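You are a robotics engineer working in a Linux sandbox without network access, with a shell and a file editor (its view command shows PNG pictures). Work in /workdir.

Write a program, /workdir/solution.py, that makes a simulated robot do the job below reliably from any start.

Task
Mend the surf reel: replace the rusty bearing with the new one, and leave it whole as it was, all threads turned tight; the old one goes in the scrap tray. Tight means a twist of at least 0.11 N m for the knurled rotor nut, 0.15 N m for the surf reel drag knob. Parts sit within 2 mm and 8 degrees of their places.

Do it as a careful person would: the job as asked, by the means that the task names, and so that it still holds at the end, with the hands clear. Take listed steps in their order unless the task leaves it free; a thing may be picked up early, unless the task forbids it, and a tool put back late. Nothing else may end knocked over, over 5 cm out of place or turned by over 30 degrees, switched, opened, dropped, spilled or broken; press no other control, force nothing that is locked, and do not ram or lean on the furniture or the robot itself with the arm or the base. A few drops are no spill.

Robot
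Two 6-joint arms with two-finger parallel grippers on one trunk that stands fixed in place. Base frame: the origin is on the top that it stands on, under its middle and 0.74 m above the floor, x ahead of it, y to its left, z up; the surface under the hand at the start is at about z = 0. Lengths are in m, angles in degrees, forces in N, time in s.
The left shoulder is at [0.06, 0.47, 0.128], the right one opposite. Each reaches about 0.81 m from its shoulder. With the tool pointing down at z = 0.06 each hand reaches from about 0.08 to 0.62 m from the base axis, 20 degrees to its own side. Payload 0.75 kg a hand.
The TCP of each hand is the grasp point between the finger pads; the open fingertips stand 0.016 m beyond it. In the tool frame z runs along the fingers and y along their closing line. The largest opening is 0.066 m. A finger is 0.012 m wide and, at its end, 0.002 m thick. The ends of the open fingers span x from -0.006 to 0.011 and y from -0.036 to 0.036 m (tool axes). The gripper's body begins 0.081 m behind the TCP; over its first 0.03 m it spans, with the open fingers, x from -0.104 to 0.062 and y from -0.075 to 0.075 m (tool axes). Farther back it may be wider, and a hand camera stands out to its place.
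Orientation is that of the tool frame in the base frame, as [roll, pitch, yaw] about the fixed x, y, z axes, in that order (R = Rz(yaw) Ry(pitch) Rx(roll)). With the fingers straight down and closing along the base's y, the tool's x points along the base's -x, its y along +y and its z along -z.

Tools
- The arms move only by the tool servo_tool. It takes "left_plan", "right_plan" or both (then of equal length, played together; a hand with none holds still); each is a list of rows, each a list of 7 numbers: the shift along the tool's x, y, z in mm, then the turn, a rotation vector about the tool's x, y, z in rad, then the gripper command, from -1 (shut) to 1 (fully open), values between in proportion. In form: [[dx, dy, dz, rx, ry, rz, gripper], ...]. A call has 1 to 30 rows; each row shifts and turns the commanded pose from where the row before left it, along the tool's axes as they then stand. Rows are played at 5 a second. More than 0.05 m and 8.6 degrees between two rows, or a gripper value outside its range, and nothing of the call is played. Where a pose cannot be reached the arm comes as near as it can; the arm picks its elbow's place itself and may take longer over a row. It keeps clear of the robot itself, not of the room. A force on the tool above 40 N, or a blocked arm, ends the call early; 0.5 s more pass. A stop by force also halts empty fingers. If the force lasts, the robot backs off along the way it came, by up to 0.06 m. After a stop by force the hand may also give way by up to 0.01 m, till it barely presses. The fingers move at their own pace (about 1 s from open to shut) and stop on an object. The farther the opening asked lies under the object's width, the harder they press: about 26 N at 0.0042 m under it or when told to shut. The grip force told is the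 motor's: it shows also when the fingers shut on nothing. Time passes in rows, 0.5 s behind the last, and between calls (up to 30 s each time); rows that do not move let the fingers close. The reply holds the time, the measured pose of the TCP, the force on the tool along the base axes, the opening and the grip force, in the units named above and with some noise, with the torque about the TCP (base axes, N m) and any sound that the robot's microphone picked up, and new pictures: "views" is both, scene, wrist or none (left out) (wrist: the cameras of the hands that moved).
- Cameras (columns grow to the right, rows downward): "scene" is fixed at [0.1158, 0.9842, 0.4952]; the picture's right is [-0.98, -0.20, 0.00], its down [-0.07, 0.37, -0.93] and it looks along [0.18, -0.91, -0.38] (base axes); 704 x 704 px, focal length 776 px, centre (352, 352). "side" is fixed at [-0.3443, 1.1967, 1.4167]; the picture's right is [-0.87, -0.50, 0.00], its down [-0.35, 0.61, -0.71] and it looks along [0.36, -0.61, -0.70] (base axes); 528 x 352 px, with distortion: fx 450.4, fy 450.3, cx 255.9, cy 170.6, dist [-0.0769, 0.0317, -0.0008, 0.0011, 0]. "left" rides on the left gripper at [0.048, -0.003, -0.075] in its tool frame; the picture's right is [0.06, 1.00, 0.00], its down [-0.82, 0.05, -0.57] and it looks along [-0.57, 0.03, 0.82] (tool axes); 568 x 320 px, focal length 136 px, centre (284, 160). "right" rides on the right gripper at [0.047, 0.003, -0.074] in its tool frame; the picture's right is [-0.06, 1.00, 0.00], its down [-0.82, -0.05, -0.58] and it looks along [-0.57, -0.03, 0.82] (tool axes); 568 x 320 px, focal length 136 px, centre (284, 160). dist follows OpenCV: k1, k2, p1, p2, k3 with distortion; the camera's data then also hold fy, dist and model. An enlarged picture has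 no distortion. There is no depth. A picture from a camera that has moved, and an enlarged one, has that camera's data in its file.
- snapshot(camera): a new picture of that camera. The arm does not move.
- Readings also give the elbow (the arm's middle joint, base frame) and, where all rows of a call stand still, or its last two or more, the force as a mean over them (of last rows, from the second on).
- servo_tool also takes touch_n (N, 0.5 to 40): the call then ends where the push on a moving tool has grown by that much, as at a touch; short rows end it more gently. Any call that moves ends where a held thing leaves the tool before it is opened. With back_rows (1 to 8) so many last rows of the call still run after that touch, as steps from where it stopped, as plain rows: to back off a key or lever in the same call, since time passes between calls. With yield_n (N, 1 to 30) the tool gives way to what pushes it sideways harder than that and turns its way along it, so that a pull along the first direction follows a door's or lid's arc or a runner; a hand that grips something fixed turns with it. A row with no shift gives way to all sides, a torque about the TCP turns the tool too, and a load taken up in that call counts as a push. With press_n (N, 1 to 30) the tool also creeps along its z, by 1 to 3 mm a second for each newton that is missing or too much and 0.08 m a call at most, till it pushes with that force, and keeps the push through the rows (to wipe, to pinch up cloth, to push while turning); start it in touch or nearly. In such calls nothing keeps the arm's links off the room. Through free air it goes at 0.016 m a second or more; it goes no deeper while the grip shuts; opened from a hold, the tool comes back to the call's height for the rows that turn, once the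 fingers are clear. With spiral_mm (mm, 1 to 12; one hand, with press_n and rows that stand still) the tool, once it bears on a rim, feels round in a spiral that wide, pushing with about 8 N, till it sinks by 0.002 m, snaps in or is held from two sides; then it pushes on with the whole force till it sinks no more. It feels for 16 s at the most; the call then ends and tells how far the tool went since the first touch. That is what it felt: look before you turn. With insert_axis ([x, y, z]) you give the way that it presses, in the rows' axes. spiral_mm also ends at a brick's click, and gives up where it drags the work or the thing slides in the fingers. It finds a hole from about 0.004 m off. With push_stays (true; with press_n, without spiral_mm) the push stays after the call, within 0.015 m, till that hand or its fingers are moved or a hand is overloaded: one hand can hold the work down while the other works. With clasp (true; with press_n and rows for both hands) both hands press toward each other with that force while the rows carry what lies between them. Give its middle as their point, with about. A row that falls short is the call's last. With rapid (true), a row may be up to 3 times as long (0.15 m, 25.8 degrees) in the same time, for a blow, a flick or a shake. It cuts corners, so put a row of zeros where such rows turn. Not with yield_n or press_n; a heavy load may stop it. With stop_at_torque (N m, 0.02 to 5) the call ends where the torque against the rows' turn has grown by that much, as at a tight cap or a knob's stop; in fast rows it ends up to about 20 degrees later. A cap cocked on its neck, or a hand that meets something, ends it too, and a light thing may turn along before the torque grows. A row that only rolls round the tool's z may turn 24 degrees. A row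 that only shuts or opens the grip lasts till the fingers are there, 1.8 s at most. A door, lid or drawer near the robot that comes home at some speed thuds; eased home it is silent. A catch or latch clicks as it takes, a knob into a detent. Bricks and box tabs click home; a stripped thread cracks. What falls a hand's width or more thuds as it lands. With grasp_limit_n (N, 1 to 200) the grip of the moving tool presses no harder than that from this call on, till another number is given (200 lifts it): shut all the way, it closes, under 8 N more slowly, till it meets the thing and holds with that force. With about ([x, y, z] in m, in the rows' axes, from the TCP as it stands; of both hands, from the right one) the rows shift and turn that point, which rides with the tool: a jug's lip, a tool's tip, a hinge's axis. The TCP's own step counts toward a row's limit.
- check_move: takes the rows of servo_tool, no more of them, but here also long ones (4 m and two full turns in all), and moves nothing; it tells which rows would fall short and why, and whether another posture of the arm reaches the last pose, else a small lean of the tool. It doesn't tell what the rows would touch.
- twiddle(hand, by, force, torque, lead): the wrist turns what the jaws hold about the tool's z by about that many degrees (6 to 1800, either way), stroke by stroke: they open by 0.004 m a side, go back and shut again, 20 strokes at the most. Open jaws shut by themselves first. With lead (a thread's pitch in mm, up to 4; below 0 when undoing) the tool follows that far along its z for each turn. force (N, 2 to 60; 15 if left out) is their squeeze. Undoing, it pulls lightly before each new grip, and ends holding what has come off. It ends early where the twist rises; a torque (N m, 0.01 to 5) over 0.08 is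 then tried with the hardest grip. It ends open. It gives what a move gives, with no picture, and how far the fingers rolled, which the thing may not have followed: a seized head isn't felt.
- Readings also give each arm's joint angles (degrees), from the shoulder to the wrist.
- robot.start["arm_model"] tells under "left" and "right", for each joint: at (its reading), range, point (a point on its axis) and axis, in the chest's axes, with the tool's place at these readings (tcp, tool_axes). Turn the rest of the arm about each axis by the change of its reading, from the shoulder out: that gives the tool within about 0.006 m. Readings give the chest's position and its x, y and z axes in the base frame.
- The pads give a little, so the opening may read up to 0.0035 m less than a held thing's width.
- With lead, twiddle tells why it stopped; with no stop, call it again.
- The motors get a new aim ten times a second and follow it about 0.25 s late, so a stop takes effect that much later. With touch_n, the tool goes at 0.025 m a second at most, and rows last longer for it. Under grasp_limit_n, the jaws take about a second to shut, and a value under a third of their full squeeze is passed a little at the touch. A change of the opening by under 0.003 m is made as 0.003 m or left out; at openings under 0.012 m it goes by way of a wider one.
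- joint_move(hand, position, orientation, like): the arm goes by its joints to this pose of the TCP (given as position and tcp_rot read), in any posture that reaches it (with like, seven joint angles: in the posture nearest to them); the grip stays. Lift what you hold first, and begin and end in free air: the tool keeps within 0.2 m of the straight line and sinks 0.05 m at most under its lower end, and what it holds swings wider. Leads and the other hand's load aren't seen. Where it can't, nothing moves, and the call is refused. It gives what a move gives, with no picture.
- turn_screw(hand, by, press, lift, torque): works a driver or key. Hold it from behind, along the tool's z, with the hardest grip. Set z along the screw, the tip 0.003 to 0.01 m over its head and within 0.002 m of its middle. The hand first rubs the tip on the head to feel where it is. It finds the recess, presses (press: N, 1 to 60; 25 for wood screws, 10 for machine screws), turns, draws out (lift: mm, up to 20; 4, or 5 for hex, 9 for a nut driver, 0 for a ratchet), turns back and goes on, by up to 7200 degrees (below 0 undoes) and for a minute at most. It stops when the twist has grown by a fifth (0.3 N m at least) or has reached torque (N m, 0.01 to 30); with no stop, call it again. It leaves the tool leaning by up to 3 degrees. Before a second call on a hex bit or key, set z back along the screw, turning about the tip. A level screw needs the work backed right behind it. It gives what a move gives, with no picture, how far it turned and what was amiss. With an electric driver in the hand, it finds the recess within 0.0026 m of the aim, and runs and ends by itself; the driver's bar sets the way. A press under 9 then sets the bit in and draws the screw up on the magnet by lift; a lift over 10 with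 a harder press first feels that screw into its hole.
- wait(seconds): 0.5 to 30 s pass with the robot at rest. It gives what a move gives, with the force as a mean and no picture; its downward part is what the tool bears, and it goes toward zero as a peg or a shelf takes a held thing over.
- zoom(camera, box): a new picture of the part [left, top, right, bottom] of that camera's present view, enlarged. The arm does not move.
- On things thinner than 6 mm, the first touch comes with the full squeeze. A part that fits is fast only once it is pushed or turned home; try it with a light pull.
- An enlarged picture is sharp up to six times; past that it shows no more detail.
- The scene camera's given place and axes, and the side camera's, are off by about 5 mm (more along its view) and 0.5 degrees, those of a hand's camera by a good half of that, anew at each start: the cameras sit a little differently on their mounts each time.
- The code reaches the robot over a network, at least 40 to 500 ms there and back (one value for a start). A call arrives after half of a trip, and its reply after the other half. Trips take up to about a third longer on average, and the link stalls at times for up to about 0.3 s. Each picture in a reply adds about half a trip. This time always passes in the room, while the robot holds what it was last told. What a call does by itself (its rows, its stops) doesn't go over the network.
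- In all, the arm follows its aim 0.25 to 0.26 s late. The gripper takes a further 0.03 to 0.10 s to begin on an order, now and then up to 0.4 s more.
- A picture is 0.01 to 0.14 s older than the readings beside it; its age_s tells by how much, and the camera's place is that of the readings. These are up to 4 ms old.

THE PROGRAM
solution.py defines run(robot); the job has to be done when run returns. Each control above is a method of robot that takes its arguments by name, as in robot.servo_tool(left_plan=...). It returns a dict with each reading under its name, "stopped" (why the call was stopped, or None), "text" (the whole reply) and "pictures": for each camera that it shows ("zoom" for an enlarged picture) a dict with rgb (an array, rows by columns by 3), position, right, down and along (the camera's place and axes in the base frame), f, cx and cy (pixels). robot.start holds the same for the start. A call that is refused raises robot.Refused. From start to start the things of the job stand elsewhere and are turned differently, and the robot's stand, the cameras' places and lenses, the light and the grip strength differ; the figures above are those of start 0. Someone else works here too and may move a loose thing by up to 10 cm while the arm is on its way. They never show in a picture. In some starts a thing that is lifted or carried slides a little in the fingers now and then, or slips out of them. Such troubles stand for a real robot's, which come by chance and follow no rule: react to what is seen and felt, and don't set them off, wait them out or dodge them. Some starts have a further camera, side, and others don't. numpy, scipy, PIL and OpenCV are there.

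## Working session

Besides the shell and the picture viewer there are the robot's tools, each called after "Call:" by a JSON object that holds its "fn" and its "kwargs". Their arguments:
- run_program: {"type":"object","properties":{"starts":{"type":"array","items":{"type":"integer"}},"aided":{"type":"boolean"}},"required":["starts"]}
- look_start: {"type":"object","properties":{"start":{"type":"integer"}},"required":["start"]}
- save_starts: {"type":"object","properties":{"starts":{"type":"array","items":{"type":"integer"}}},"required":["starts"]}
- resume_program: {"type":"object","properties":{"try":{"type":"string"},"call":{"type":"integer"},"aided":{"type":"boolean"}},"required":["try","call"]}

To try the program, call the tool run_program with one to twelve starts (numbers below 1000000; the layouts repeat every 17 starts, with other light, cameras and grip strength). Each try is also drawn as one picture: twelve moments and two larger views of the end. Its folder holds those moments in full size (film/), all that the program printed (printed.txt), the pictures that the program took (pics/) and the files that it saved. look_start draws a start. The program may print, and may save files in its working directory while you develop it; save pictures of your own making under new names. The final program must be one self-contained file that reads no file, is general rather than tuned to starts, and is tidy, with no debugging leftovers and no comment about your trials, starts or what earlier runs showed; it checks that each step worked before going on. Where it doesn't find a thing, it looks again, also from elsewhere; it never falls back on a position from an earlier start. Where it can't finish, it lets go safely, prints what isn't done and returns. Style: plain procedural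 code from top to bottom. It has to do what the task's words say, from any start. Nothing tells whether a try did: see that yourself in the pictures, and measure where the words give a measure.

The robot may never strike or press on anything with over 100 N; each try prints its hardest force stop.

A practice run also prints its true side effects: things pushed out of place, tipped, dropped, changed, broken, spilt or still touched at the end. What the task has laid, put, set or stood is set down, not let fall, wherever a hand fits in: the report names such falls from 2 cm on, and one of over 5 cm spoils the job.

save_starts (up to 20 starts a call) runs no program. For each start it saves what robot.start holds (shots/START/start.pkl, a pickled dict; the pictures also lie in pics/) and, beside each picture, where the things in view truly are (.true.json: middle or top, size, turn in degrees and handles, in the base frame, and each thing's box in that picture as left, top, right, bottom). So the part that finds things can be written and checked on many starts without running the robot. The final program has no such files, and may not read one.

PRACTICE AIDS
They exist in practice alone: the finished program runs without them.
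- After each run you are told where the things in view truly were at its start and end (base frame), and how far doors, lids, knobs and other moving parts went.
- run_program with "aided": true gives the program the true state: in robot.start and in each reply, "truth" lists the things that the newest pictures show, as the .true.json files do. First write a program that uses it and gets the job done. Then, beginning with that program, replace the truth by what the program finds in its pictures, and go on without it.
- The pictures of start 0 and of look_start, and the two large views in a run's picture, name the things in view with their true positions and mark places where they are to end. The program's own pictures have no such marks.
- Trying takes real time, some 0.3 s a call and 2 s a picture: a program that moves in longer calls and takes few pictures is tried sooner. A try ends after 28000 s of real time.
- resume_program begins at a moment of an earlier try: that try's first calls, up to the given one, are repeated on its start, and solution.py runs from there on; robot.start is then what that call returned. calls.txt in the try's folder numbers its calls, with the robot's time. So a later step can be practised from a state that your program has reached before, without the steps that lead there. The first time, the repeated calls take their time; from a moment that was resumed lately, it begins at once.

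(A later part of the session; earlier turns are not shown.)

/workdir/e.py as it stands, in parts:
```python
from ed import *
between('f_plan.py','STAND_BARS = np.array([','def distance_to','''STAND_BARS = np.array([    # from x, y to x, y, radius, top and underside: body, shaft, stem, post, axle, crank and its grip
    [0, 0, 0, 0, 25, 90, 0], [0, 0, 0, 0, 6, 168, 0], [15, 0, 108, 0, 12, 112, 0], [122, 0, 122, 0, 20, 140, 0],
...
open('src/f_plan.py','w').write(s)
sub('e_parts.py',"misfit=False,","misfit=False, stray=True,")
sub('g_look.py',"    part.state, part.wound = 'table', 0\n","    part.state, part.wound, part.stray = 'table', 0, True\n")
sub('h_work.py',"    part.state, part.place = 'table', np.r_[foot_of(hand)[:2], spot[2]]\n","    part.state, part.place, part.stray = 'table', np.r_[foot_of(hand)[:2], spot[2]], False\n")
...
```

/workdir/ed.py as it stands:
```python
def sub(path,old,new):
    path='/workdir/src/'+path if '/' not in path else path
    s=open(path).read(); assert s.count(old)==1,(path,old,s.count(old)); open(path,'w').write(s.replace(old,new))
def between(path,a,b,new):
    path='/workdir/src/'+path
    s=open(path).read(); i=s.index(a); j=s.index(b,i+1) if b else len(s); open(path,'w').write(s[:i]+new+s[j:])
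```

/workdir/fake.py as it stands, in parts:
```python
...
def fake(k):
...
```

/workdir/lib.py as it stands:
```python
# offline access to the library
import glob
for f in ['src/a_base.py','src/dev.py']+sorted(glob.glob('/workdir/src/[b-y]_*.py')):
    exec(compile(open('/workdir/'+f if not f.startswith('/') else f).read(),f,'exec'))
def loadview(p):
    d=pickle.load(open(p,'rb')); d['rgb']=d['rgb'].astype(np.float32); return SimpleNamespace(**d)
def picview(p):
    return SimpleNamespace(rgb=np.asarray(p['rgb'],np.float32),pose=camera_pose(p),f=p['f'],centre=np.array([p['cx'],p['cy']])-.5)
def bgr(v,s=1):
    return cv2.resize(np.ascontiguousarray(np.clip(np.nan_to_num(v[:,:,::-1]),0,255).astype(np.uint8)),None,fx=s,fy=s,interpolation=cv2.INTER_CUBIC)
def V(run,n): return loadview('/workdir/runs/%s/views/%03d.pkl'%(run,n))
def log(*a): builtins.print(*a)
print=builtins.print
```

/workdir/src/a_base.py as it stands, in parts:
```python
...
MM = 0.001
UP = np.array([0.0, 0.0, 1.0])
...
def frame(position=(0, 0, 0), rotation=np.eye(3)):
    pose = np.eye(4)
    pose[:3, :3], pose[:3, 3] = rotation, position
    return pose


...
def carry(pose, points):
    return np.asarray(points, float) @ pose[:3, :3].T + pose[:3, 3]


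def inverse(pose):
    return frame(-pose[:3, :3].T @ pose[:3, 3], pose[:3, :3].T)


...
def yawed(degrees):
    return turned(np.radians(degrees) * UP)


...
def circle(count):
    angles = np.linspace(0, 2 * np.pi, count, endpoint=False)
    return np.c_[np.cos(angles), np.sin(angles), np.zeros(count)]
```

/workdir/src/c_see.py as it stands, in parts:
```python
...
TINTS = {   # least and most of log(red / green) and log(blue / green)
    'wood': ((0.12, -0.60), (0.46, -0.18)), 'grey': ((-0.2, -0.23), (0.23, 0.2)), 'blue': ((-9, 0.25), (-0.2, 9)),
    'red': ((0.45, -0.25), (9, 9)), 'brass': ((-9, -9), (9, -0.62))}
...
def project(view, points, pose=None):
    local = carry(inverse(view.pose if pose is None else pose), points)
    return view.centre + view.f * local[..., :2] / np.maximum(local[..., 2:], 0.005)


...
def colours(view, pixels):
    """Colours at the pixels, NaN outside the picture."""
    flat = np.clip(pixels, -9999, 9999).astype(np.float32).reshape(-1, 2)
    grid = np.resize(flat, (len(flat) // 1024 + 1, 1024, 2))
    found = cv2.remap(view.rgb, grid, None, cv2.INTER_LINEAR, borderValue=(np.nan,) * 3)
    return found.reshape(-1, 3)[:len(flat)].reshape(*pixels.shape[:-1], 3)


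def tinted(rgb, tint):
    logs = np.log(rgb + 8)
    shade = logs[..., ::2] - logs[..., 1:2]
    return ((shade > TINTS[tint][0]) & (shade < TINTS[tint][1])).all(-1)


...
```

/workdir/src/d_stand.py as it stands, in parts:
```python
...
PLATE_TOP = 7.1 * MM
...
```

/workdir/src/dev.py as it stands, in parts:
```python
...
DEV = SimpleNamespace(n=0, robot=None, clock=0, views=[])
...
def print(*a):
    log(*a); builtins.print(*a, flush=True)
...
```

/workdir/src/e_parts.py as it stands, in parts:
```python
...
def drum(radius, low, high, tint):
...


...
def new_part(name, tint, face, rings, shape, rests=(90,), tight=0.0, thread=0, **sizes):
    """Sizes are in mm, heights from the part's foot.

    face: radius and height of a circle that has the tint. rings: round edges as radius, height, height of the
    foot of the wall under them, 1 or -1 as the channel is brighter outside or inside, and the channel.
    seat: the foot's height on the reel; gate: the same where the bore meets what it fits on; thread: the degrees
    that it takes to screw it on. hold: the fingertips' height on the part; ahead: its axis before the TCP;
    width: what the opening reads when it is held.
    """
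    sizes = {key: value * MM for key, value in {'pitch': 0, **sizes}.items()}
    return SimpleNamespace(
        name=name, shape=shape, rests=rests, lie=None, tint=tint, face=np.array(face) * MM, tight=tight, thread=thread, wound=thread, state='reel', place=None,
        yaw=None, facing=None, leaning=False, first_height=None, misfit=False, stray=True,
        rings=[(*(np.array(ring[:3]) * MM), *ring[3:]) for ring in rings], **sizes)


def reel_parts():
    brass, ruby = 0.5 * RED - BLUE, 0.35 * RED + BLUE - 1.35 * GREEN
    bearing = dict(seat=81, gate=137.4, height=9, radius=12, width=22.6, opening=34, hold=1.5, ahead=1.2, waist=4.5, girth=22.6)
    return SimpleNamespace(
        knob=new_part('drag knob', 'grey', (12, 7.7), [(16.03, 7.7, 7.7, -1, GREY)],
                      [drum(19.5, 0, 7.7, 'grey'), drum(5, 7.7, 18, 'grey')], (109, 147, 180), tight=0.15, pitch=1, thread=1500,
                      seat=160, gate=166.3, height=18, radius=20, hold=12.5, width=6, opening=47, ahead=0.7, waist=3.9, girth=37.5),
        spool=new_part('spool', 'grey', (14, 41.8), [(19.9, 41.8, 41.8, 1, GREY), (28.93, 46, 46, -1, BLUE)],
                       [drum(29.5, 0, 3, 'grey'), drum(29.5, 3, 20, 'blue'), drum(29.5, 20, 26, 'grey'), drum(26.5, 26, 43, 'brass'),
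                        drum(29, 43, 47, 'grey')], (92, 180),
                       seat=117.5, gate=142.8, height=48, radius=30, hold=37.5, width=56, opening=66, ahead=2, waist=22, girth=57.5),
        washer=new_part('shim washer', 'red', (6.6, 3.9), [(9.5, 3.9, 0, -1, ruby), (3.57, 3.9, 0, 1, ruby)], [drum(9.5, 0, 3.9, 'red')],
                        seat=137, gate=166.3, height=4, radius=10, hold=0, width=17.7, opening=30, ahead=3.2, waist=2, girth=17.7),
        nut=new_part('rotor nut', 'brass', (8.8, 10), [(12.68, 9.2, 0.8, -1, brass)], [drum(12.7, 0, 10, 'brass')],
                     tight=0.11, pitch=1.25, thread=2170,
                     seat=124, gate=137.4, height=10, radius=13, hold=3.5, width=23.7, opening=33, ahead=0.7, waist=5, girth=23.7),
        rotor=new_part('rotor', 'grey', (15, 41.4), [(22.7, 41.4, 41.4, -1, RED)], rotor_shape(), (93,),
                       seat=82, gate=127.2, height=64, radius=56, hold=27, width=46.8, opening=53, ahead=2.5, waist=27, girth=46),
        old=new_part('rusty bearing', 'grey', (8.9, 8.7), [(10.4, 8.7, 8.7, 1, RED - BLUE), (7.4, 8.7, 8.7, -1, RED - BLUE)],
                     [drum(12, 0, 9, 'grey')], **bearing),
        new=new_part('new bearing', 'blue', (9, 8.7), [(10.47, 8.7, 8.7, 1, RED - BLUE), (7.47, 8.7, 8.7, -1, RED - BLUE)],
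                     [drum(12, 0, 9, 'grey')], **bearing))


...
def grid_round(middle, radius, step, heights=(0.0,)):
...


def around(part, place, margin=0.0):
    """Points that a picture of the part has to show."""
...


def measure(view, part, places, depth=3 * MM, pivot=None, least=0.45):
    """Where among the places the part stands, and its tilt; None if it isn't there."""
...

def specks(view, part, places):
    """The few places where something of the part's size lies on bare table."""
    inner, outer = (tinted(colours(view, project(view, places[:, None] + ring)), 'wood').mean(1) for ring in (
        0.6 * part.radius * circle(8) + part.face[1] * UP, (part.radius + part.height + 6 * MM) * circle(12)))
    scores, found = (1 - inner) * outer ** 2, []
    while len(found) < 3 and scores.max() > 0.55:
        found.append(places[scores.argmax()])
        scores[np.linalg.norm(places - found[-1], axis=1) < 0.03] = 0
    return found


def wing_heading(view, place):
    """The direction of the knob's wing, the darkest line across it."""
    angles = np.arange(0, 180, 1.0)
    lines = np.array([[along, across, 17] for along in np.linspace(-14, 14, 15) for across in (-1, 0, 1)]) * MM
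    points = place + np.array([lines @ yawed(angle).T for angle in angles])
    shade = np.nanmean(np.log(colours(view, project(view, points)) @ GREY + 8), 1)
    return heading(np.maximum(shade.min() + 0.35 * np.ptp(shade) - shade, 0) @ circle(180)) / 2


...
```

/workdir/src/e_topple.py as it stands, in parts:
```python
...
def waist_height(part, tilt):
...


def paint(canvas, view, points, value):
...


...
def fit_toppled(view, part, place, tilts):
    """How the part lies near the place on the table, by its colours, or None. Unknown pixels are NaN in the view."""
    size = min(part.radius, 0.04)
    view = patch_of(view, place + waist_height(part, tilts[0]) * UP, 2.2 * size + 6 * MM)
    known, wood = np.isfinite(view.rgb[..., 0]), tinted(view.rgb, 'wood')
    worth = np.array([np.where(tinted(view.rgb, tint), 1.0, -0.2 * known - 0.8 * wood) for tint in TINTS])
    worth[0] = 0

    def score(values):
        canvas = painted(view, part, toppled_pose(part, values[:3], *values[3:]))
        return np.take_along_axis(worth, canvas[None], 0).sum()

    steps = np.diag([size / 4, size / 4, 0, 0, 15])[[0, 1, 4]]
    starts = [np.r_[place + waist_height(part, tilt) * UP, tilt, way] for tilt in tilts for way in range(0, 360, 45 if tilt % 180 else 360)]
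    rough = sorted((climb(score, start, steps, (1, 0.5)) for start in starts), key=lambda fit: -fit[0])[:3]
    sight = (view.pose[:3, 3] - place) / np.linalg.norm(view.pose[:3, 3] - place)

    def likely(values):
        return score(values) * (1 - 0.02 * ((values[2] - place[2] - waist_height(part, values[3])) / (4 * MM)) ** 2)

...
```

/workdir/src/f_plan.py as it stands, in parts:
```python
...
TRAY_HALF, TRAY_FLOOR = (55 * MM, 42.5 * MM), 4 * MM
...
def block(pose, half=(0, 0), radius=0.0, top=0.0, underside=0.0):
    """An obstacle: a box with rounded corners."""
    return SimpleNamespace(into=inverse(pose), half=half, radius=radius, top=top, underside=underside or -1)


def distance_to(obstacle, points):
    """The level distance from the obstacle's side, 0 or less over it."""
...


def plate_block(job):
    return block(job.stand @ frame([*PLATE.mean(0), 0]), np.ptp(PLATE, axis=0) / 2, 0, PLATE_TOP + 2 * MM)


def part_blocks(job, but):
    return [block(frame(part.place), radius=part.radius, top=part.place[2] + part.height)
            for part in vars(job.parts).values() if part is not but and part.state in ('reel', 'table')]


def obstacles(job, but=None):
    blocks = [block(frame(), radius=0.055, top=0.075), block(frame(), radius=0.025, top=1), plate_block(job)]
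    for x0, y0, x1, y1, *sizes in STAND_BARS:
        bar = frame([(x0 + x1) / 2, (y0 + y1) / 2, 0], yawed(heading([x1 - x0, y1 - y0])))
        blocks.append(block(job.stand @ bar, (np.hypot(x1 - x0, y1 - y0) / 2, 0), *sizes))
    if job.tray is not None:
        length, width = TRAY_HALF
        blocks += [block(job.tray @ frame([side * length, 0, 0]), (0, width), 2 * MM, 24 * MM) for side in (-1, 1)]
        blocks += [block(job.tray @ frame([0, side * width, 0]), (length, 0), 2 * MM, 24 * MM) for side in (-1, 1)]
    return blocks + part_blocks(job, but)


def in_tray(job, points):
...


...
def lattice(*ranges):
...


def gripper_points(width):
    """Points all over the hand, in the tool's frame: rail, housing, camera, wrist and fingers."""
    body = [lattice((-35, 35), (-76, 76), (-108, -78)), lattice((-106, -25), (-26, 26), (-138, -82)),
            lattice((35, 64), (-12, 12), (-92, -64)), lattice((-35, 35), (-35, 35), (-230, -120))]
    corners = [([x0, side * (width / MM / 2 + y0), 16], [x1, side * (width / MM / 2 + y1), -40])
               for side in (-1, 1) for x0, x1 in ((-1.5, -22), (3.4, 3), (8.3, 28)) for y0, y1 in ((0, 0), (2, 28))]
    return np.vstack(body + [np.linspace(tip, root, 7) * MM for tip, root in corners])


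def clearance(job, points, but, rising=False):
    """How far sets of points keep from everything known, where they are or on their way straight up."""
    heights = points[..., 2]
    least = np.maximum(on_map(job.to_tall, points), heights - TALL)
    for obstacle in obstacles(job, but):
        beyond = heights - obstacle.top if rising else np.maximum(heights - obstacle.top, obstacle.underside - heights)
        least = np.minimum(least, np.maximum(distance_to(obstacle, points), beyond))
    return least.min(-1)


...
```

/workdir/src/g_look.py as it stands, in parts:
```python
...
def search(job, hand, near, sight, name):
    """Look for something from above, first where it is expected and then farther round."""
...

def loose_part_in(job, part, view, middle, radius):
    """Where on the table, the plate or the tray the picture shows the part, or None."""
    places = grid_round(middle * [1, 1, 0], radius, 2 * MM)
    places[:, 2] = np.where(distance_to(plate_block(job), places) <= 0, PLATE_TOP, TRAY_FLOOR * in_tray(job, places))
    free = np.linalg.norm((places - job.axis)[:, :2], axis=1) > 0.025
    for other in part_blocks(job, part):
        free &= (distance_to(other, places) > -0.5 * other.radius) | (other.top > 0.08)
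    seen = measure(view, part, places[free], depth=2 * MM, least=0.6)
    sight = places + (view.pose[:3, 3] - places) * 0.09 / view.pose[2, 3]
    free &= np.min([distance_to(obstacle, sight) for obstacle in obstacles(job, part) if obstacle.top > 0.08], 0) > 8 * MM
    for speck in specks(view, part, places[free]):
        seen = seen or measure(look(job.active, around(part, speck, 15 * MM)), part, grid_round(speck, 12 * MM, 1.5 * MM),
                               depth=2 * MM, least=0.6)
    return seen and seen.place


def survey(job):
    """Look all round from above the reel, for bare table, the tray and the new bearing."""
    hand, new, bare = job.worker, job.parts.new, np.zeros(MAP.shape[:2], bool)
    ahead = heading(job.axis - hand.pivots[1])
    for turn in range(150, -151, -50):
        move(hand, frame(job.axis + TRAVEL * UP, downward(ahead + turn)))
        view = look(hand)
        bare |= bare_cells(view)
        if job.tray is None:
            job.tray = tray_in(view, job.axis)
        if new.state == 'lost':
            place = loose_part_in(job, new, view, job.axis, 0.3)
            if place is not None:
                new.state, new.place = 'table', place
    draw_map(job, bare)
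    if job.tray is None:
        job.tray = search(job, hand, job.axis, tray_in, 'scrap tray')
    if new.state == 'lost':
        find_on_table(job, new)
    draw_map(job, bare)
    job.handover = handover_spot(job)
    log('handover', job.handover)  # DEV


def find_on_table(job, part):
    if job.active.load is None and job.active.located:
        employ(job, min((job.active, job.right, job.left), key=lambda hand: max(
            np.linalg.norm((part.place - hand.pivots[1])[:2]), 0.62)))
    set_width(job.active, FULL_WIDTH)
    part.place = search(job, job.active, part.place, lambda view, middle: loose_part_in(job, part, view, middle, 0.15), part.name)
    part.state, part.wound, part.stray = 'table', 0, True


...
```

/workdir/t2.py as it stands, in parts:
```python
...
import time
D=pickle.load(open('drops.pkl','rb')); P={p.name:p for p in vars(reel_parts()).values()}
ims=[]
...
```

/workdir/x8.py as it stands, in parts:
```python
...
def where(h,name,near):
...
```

View /workdir/m.png

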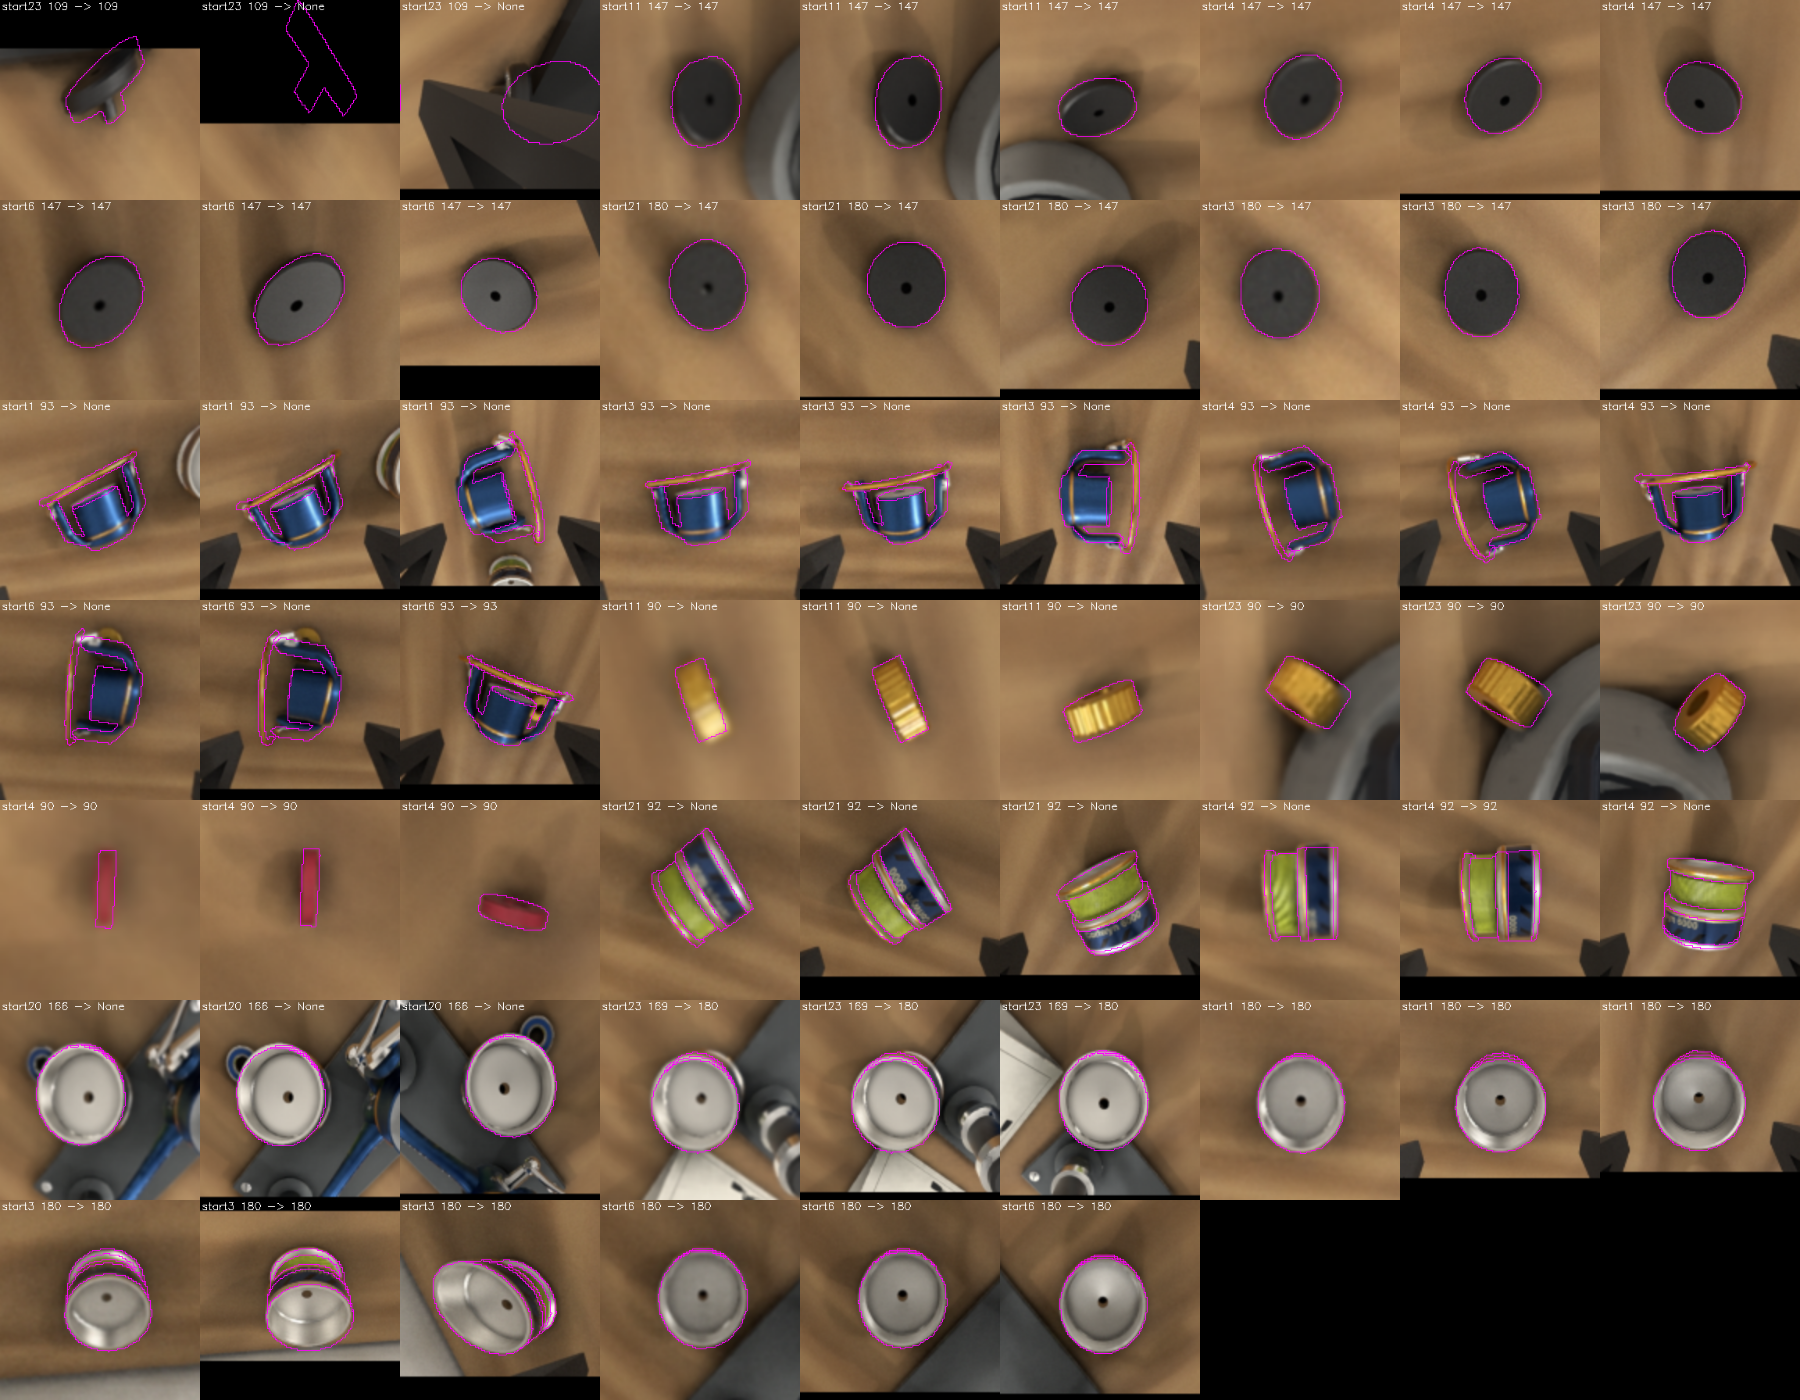

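```bash
cd /workdir && python3 - <<'E'
from ed import *
# ---- perception
sub('e_topple.py','''    known, wood = np.isfinite(view.rgb[..., 0]), tinted(view.rgb, 'wood')
    worth = np.array([np.where(tinted(view.rgb, tint), 1.0, -0.2 * known - 0.8 * wood) for tint in TINTS])
    worth[0] = 0
''','''    known, wood = np.isfinite(view.rgb[..., 0]), tinted(view.rgb, 'wood')
    if not wood.any():
        return None
    wood &= view.rgb[..., 1] < 1.5 * np.median(view.rgb[wood][:, 1])
    worth = np.array([np.where(wood, -0.6, 0.3 * known + 0.7 * tinted(view.rgb, tint)) for tint in TINTS])
    worth[0] = 0
''')
sub('e_topple.py','(1 - 0.02 * ((values[2]','(1 - 0.03 * ((values[2]')
sub('e_parts.py',"[drum(19.5, 0, 7.7, 'grey'), drum(5, 7.7, 18, 'grey')]","[drum(19, 0.5, 6.5, 'grey'), drum(4, 6.5, 18, 'grey')]")
between('e_parts.py','def specks','def wing_heading','''def specks(view, part, places):
    """The few places where something of the part's size lies on bare table. Unknown pixels are NaN in the view."""
    size = min(part.radius, 0.03)
    inner, outer = (colours(view, project(view, places[:, None] + ring)) for ring in (
        np.r_[0.25 * size * circle(4), 0.6 * size * circle(8)] + 0.7 * size * UP, (part.radius + part.height + 6 * MM) * circle(12)))
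    inner, outer = ((np.isfinite(rgb[..., 0]) & ~tinted(rgb, 'wood')).mean(1) for rgb in (inner, outer))
    scores, found = inner * (1 - outer) ** 2, []
    while len(found) < 4 and scores.max() > 0.33:
        near = np.linalg.norm(places - places[scores.argmax()], axis=1)
        found.append(places[(near < 1.5 * size) & (scores > 0.85 * scores.max())].mean(0))
        scores[near < 0.02 + size] = 0
    return found


''')
sub('f_plan.py','''    return SimpleNamespace(into=inverse(pose), half=half''','''    return SimpleNamespace(pose=pose, into=inverse(pose), half=half''')
sub('f_plan.py','''def plate_block(job):''','''def corners_of(obstacle, margin):
    ring = circle(12)
    ring = carry(obstacle.pose, np.sign(ring.round(6)) * [*obstacle.half, 0] + (obstacle.radius + margin) * ring) * [1, 1, 0]
    return np.r_[ring + max(obstacle.underside, 0) * UP, ring + obstacle.top * UP]


def plate_block(job):''')
sub('f_plan.py','''    return [block(frame(part.place), radius=part.radius, top=part.place[2] + part.height)
            for''','''    return [block(frame(part.place), (0, 0), part.radius, part.place[2] + (2 * part.radius if part.lie else part.height),
                  part.place[2] if part.state == 'reel' else 0)
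            for''')
sub('f_plan.py','''    blocks = [block(frame(), radius=0.055, top=0.075), block(frame(), radius=0.025, top=1), plate_block(job)]''',
'''    blocks = [plate_block(job), block(frame(), radius=0.055, top=0.075), block(frame(), radius=0.025, top=1)]''')
between('g_look.py','def loose_part_in','def survey','''def without_known(job, view, part):
    """The view with NaN where it shows the fingers or anything known but the part."""
    known, plate, tray = np.zeros((3, *view.rgb.shape[:2]), np.uint8)
    for obstacle in obstacles(job, part)[1:]:
        paint(known, view, corners_of(obstacle, 2 * MM), 1)
    for finger in np.split(finger_points(job.active.width), 2):
        paint(known, view, carry(view.tool, finger[:, None] + 1.5 * MM * circle(4)).reshape(-1, 3), 1)
    paint(plate, view, corners_of(plate_block(job), 5 * MM), 1)
    if job.tray is not None:
        paint(tray, view, corners_of(block(job.tray, TRAY_HALF, 0, TRAY_FLOOR), 0), 1)
    grey = (plate > 0) & tinted(view.rgb, 'grey')
    if grey.any():
        known |= grey & (view.rgb[..., 1] < 1.5 * np.percentile(view.rgb[grey][:, 1], 25))
    known |= tray & tinted(view.rgb, 'red')
    return SimpleNamespace(**{**vars(view), 'rgb': np.where(known[..., None], np.float32('nan'), view.rgb)})


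def floor_at(job, places):
    return np.where(distance_to(plate_block(job), places) <= 0, PLATE_TOP, TRAY_FLOOR * in_tray(job, places))


def loose_part_in(job, part, view, middle, radius):
    """Where on the table, the plate or the tray the picture shows the part, and how it lies if toppled; or None."""
    places = grid_round(middle * [1, 1, 0], radius, 2 * MM)
    places[:, 2] = floor_at(job, places)
    free = np.linalg.norm((places - job.axis)[:, :2], axis=1) > 0.025
    for other in part_blocks(job, part):
        free &= (distance_to(other, places) > -0.5 * other.radius) | (other.top > 0.08)
    seen = measure(view, part, places[free], depth=2 * MM, least=0.6)
    if seen:
        return seen.place, None
    for speck in specks(without_known(job, view, part), part, places[free]):
        close = look(job.active, around(part, speck, 25 * MM))
        seen = measure(close, part, grid_round(speck, 14 * MM, 1.5 * MM), depth=2 * MM, least=0.6)
        if seen:
            return seen.place, None
        lie = part.stray and fit_toppled(without_known(job, close, part), part, speck, part.rests)
        if lie:
            return lie.waist - waist_height(part, lie.tilt) * UP, lie
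    return None


''')
sub('g_look.py','''            place = loose_part_in(job, new, view, job.axis, 0.3)
            if place is not None:
                new.state, new.place = 'table', place
''','''            found = loose_part_in(job, new, view, job.axis, 0.3)
            if found:
                new.state, (new.place, new.lie) = 'table', found
''')
sub('g_look.py','''    part.place = search(job, job.active, part.place, lambda view, middle: loose_part_in(job, part, view, middle, 0.15), part.name)
    part.state, part.wound, part.stray = 'table', 0, True
''','''    part.place, part.lie = search(job, job.active, part.place,
                                  lambda view, middle: loose_part_in(job, part, view, middle, 0.15), part.name)
    part.state, part.wound, part.stray, part.yaw = 'table', 0, True, None
    log('FOUND', part.name, part.place, part.lie)  # DEV
''')
sub('g_look.py',"lie = part.stray and fit_toppled","lie = part.handled and fit_toppled")
sub('e_parts.py',"misfit=False, stray=True,","misfit=False, stray=True, handled=False,")
between('f_plan.py','def gripper_points','def clearance','''BODY = np.vstack([lattice((-35, 35), (-76, 76), (-108, -78)), lattice((-106, -25), (-26, 26), (-138, -82)),
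                  lattice((35, 64), (-12, 12), (-92, -64)), lattice((-35, 35), (-35, 35), (-230, -120))])


def finger_points(width):
    corners = [([x0, side * (width / MM / 2 + y0), 16], [x1, side * (width / MM / 2 + y1), -40])
               for side in (-1, 1) for x0, x1 in ((-1.5, -22), (3.4, 3), (8.3, 28)) for y0, y1 in ((0, 0), (2, 28))]
    return np.vstack([np.linspace(tip, root, 7) * MM for tip, root in corners])


def gripper_points(width):
    """Points all over the hand, in the tool's frame: rail, housing, camera, wrist and fingers."""
    return np.r_[BODY, finger_points(width)]


''')
E
cat > t3.py <<'E'
exec(open('fake.py').read())
import time
D=pickle.load(open('drops.pkl','rb'))
ims=[]; S={}
for r,n,t,ns in sorted(D,key=lambda d:(d[1],d[2]['tilt'])):
    k=int(r[9:])%17; job=fake(k); part=[p for p in vars(job.parts).values() if p.name==n][0]
    L=[l for l in open('runs/%s/log.txt'%r) if l.startswith('stand [')][-1].replace('[',' ').replace(']',' ').split()
    job.stand=frame([float(L[1]),float(L[2]),0],yawed(float(L[4]))); job.axis=job.stand[:3,3]
    for p in list(vars(job.parts).values())[:6]:
        p.state='gone'; p.handled=True
        if p is part: break
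    for p in vars(job.parts).values():
        if p.state=='reel': p.place=job.axis+p.seat*UP
    v=V(r,ns[0]); c=np.array(t['centre'])*[1,1,0]; job.active.width=v.width
    def look(hand,pts): return v
    def draw(*a): pass
    msgs=[]
    def log(*a): msgs.append(' '.join(map(str,a)))
    t0=time.time()
    f=loose_part_in(job,part,v,c+[.04,.03,0],.15)
    print(r[4:],n,t['tilt'],'->',f and (((f[0]-c)/MM).round(0),f[1] and (f[1].tilt,round(f[1].way))), '%.1fs'%(time.time()-t0), [m[m.index('match'):][:21] for m in msgs if 'match' in m])
    if (not f or np.linalg.norm((f[0]-c)[:2])>.015 or r[4:] in ('start20','start23') and n=='spool'): ims.append(bgr(without_known(job,v,part).rgb)); cv2.putText(ims[-1],r[4:]+n,(2,12),0,.5,(255,255,255))
while len(ims)%3: ims.append(ims[0]*0)
cv2.imwrite('m.png',np.vstack([np.hstack(ims[i:i+3]) for i in range(0,len(ims),3)]))
E
python3 t3.py
```

```text
start1 drag knob 0 -> None 0.6s ['match 0.99 clear 0.14', 'match 0.26 clear 0.85']
start12 drag knob 0 -> (array([-1.,  1., -0.]), None) 0.0s []
start18 drag knob 0 -> (array([ 1., -2.,  0.]), None) 0.1s []
start20 drag knob 0 -> (array([  5., -11.,  -1.]), None) 0.0s []
start23 drag knob 109 -> (array([-5., -3., -1.]), (np.float64(109.0), 75)) 0.3s ['match 0.61 clear 0.99']
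start11 drag knob 147 -> (array([-4.,  2., -0.]), (np.float64(147.0), 17)) 0.3s ['match 0.93 clear 1.00']
start4 drag knob 147 -> (array([-1.,  1., -1.]), (np.float64(147.0), 206)) 0.3s ['match 0.90 clear 1.00']
start6 drag knob 147 -> (array([-1.,  1.,  0.]), (np.float64(147.0), 234)) 0.3s ['match 0.95 clear 1.00']
start21 drag knob 180 -> (array([-6., -2.,  0.]), (np.float64(147.0), 15)) 0.2s ['match 0.96 clear 1.00']
start3 drag knob 180 -> (array([  6., -10.,  -1.]), (np.float64(180.0), -15)) 0.3s ['match 0.95 clear 1.00']
start11 rotor 0 -> (array([14.,  3.,  1.]), None) 0.0s []
start12 rotor 0 -> (array([13., -2., -0.]), None) 0.0s []
start20 rotor 0 -> (array([ 3., 11., -2.]), None) 0.0s []
start23 rotor 0 -> (array([14.,  3., -0.]), None) 0.1s []
start1 rotor 93 -> (array([-18.,  99.,   0.]), None) 0.0s []
start3 rotor 93 -> (array([ 8.,  2., -2.]), (np.float64(93.0), 195)) 0.5s ['match 0.49 clear 0.99']
start4 rotor 93 -> (array([ 0.,  6., -1.]), (np.float64(93.0), 281)) 0.5s ['match 0.49 clear 1.00']
start6 rotor 93 -> None 0.9s ['match 0.42 clear 0.93', 'match 0.42 clear 0.94']
start3 rotor nut 0 -> (array([ 3., -9., -0.]), None) 0.0s []
start6 rotor nut 0 -> (array([-1., -0.,  0.]), None) 0.0s []
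start11 rotor nut 90 -> None 0.5s ['match 0.30 clear 0.22', 'match 0.22 clear 0.62', 'match 0.45 clear 1.00', 'match 0.02 clear 0.70']
start23 rotor nut 90 -> None 0.3s ['match 0.44 clear 1.00', 'match 0.30 clear 0.00']
start1 rotor nut 180 -> (array([ 1., -3., -0.]), None) 0.0s []
start12 rotor nut 180 -> (array([-1., -1.,  0.]), None) 0.0s []
start20 rotor nut 180 -> (array([ 1., -8.,  0.]), None) 0.0s []
start21 rotor nut 180 -> (array([-6., -1.,  0.]), None) 0.0s []
start4 rotor nut 180 -> (array([-4., -2.,  0.]), None) 0.0s []
start1 rusty bearing 0 -> None 0.5s ['match 0.45 clear 0.30', 'match 0.14 clear 0.71', 'match 0.97 clear 0.26', 'match 0.99 clear 0.06']
start12 rusty bearing 0 -> (array([-113.,   25.,    1.]), (np.float64(90.0), -9)) 0.6s ['match 0.23 clear 0.54', 'match 0.48 clear 0.56', 'match 0.99 clear 0.33', 'match 0.80 clear 0.62']
start20 rusty bearing 0 -> None 0.6s ['match 0.58 clear 0.49', 'match 0.99 clear 0.09', 'match 0.00 clear 0.92', 'match 1.00 clear 0.26']
start21 rusty bearing 0 -> (array([-6.,  1., -1.]), None) 0.1s []
start23 rusty bearing 0 -> None 0.1s []
start4 rusty bearing 180 -> (array([ 45., 149.,   0.]), (np.float64(90.0), 8)) 0.2s ['match 0.59 clear 0.81']
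start6 rusty bearing 180 -> None 0.4s ['match 0.90 clear 0.27', 'match 0.52 clear 0.31', 'match 0.61 clear 0.38']
start11 shim washer 0 -> (array([-0.,  1., -0.]), None) 0.0s []
start23 shim washer 0 -> (array([-1., -1., -1.]), None) 0.0s []
start3 shim washer 0 -> (array([ 4., -7., -1.]), None) 0.0s []
start6 shim washer 0 -> (array([-3., -1., -0.]), None) 0.0s []
start4 shim washer 90 -> None 0.5s ['match 0.29 clear 0.69', 'match 0.20 clear 0.01', 'match 0.14 clear 0.40', 'match 0.29 clear 0.00']
start1 shim washer 153 -> (array([ 1., -1., -0.]), None) 0.0s []
start20 shim washer 180 -> (array([ 3., -9., -1.]), None) 0.0s []
start21 spool 92 -> (array([-7.,  1., -1.]), (np.float64(92.0), -36)) 0.3s ['match 0.52 clear 1.00']
start4 spool 92 -> (array([-5.,  1., -2.]), (np.float64(92.0), 292)) 0.3s ['match 0.52 clear 1.00']
start20 spool 166 -> (array([  7., -12.,   1.]), (np.float64(180.0), 2)) 0.3s ['match 0.80 clear 0.89']
start23 spool 169 -> (array([ 3., -3.,  0.]), (np.float64(180.0), 2)) 0.3s ['match 0.92 clear 0.78']
start1 spool 180 -> (array([2., 1., 0.]), (np.float64(180.0), 11)) 0.5s ['match 0.95 clear 1.00']
start11 spool 180 -> (array([ 4., -4.,  0.]), (np.float64(180.0), -26)) 0.3s ['match 0.74 clear 1.00']
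start12 spool 180 -> (array([0., 1., 0.]), (np.float64(180.0), 17)) 0.3s ['match 0.94 clear 1.00']
start18 spool 180 -> (array([ 1., -2.,  1.]), (np.float64(180.0), -4)) 0.3s ['match 0.94 clear 1.00']
start3 spool 180 -> (array([ 3.,  5., -0.]), (np.float64(180.0), 13)) 0.3s ['match 0.74 clear 1.00']
start6 spool 180 -> (array([-3., -1.,  1.]), (np.float64(180.0), -6)) 0.3s ['match 0.95 clear 1.00']
```

View /workdir/m.png

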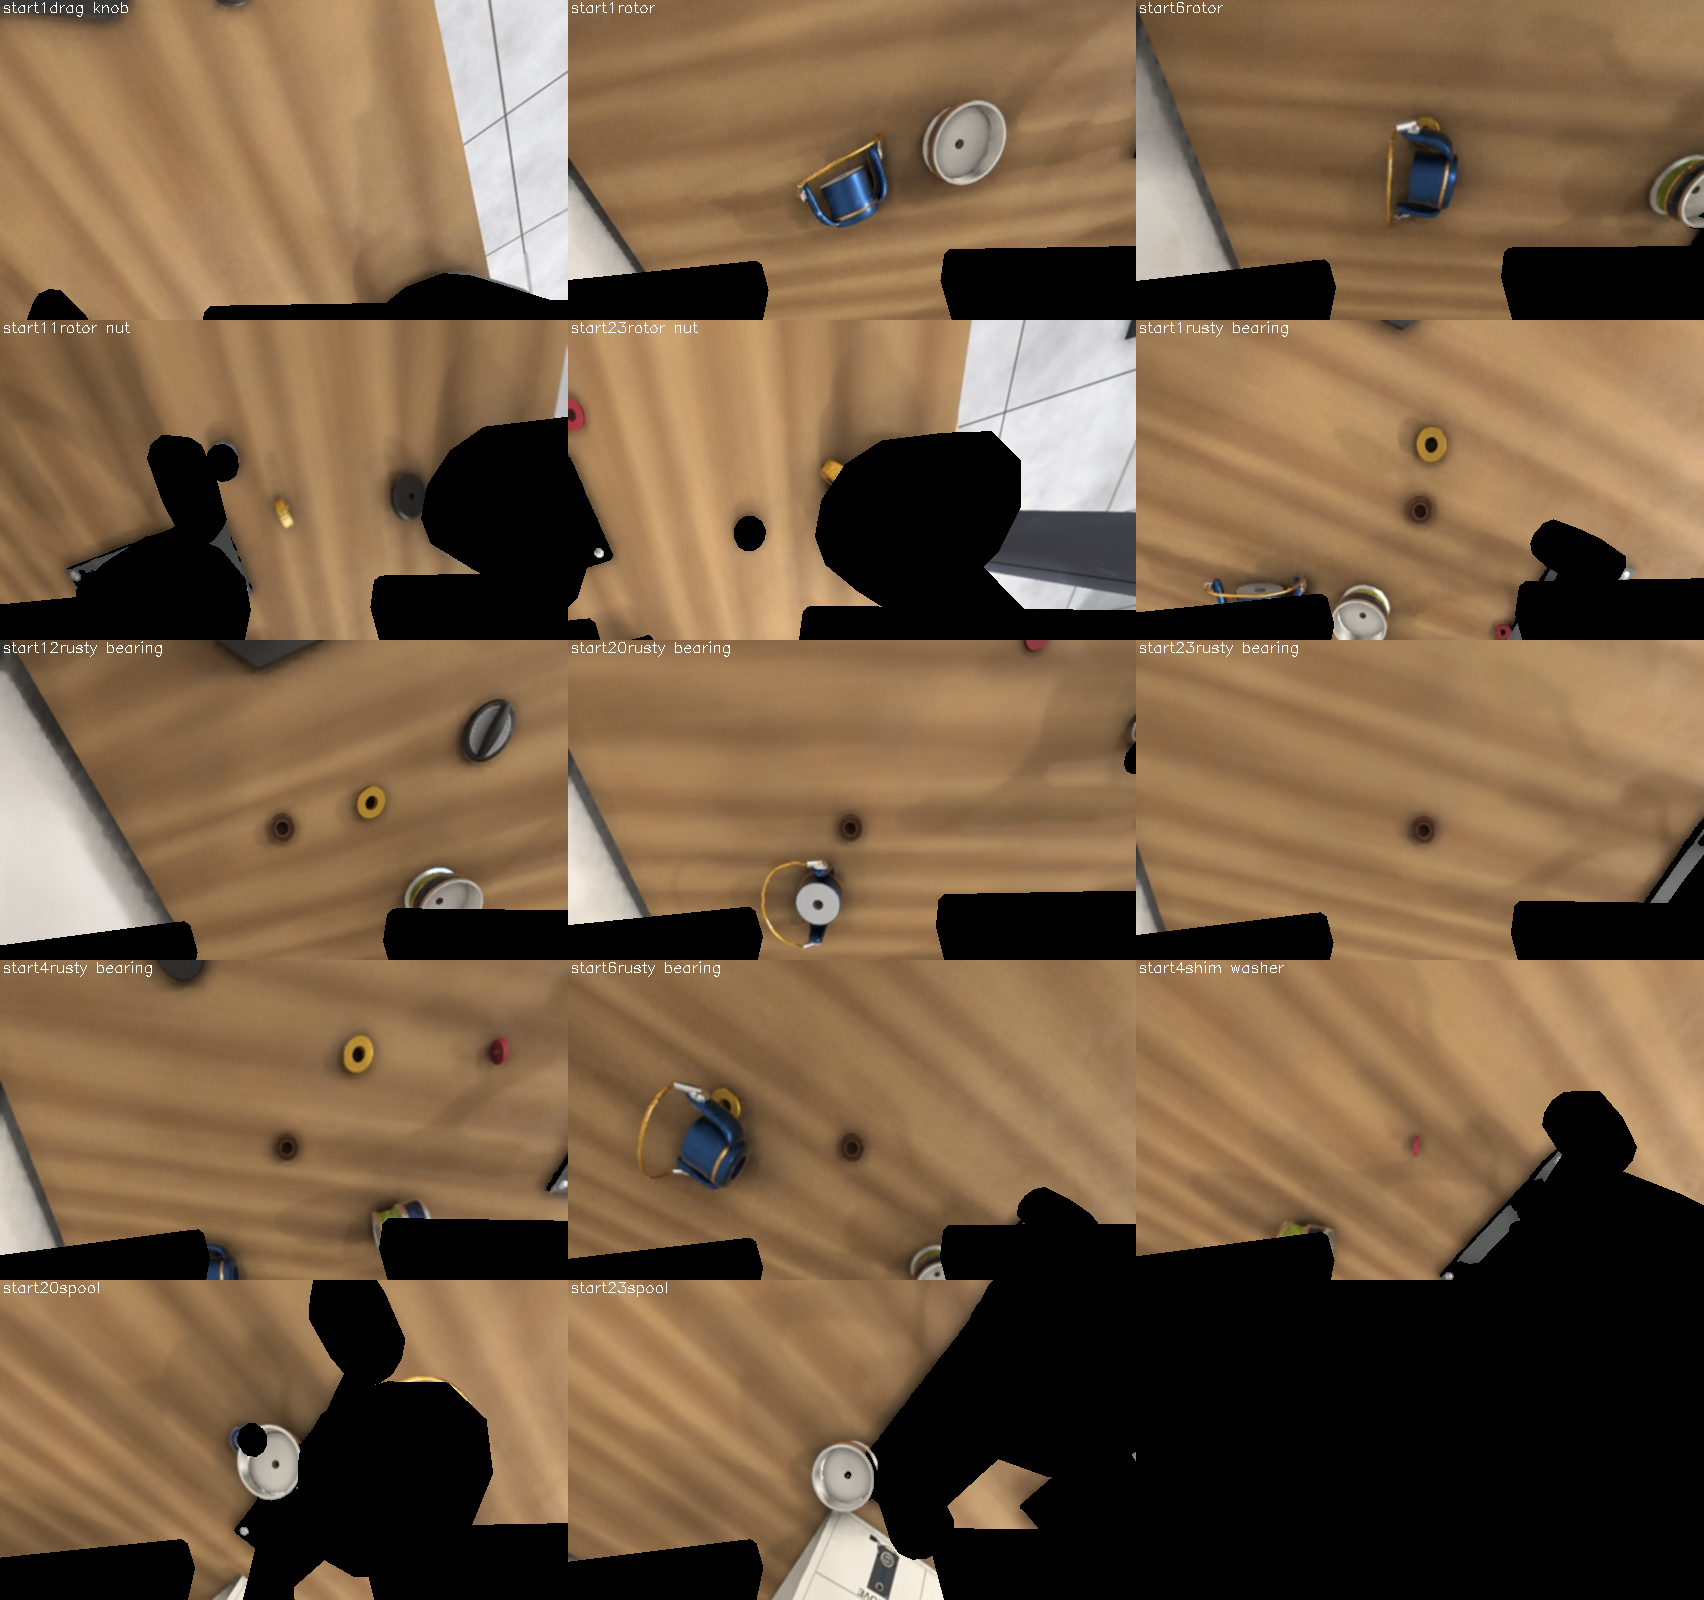

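```bash
cd /workdir && python3 - <<'E'
exec(open('lib.py').read())
def log(*a): pass
def draw(*a): pass
D=pickle.load(open('drops.pkl','rb')); P={p.name:p for p in vars(reel_parts()).values()}
for r,n,t,ns in D:
    if n=='rusty bearing':
        for k in ns[:2]:
            v=V(r,k); c=np.array(t['centre'])*[1,1,0]; pl=grid_round(c,20*MM,1*MM)
            g=colours(v,project(v,pl[:,None]+.009*UP+.008*circle(12)))[...,1].mean(1); p=pl[np.nanargmin(g)]
            lev=np.median(v.rgb[tinted(v.rgb,'wood')][:,1])
            out=[]
            for rad in (.006,.009,.011,.016):
                rgb=np.median(colours(v,project(v,p+.009*UP+rad*circle(16))),0); l=np.log(rgb+8)
                out.append('%.2f (%.2f %.2f)'%(rgb[1]/lev,l[0]-l[1],l[2]-l[1]))
            print(r[4:],round(lev),out, np.percentile(v.rgb[tinted(v.rgb,'wood')][:,1]/lev,[.5,5,95,99.5]).round(2))
E
```

```text
start1 131 ['0.35 (0.32 -0.20)', '0.38 (0.34 -0.23)', '0.44 (0.34 -0.29)', '0.65 (0.30 -0.33)'] [0.39 0.73 1.18 1.29]
start1 116 ['0.36 (0.22 -0.21)', '0.37 (0.40 -0.29)', '0.44 (0.47 -0.28)', '0.69 (0.26 -0.35)'] [0.23 0.75 1.15 1.17]
start12 106 ['0.40 (0.30 -0.24)', '0.46 (0.37 -0.29)', '0.54 (0.35 -0.35)', '0.86 (0.26 -0.34)'] [0.4  0.75 1.18 1.27]
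start12 106 ['0.41 (0.18 -0.19)', '0.47 (0.34 -0.35)', '0.52 (0.38 -0.31)', '0.88 (0.26 -0.36)'] [0.17 0.82 1.18 1.23]
start20 115 ['0.35 (0.33 -0.22)', '0.39 (0.38 -0.26)', '0.50 (0.33 -0.31)', '0.79 (0.25 -0.33)'] [0.48 0.82 1.17 1.23]
start20 102 ['0.35 (0.15 -0.21)', '0.40 (0.40 -0.30)', '0.42 (0.42 -0.26)', '0.78 (0.25 -0.33)'] [0.32 0.73 1.22 1.25]
start21 108 ['0.38 (0.30 -0.27)', '0.38 (0.31 -0.37)', '0.47 (0.33 -0.32)', '0.76 (0.26 -0.34)'] [0.37 0.8  1.19 1.3 ]
start21 107 ['0.35 (0.20 -0.30)', '0.37 (0.35 -0.33)', '0.41 (0.40 -0.32)', 'nan (nan nan)'] [0.12 0.61 1.07 1.1 ]
start23 123 ['0.36 (0.29 -0.20)', '0.38 (0.34 -0.21)', '0.47 (0.34 -0.26)', '0.71 (0.27 -0.32)'] [0.47 0.85 1.2  1.26]
start23 125 ['0.36 (0.18 -0.19)', '0.38 (0.32 -0.27)', '0.47 (0.43 -0.30)', '0.71 (0.25 -0.31)'] [0.29 0.82 1.14 1.18]
start4 109 ['0.34 (0.34 -0.26)', '0.40 (0.41 -0.31)', '0.48 (0.38 -0.34)', '0.78 (0.26 -0.34)'] [0.41 0.81 1.16 1.21]
start4 108 ['0.32 (0.16 -0.21)', '0.36 (0.37 -0.31)', '0.42 (0.46 -0.33)', '0.79 (0.26 -0.36)'] [0.28 0.79 1.15 1.19]
start6 110 ['0.33 (0.34 -0.29)', '0.38 (0.40 -0.29)', '0.46 (0.40 -0.35)', '0.74 (0.26 -0.35)'] [0.43 0.74 1.23 1.29]
start6 95 ['0.36 (0.16 -0.21)', '0.38 (0.50 -0.28)', '0.44 (0.48 -0.29)', '0.79 (0.27 -0.35)'] [0.31 0.76 1.23 1.28]
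```

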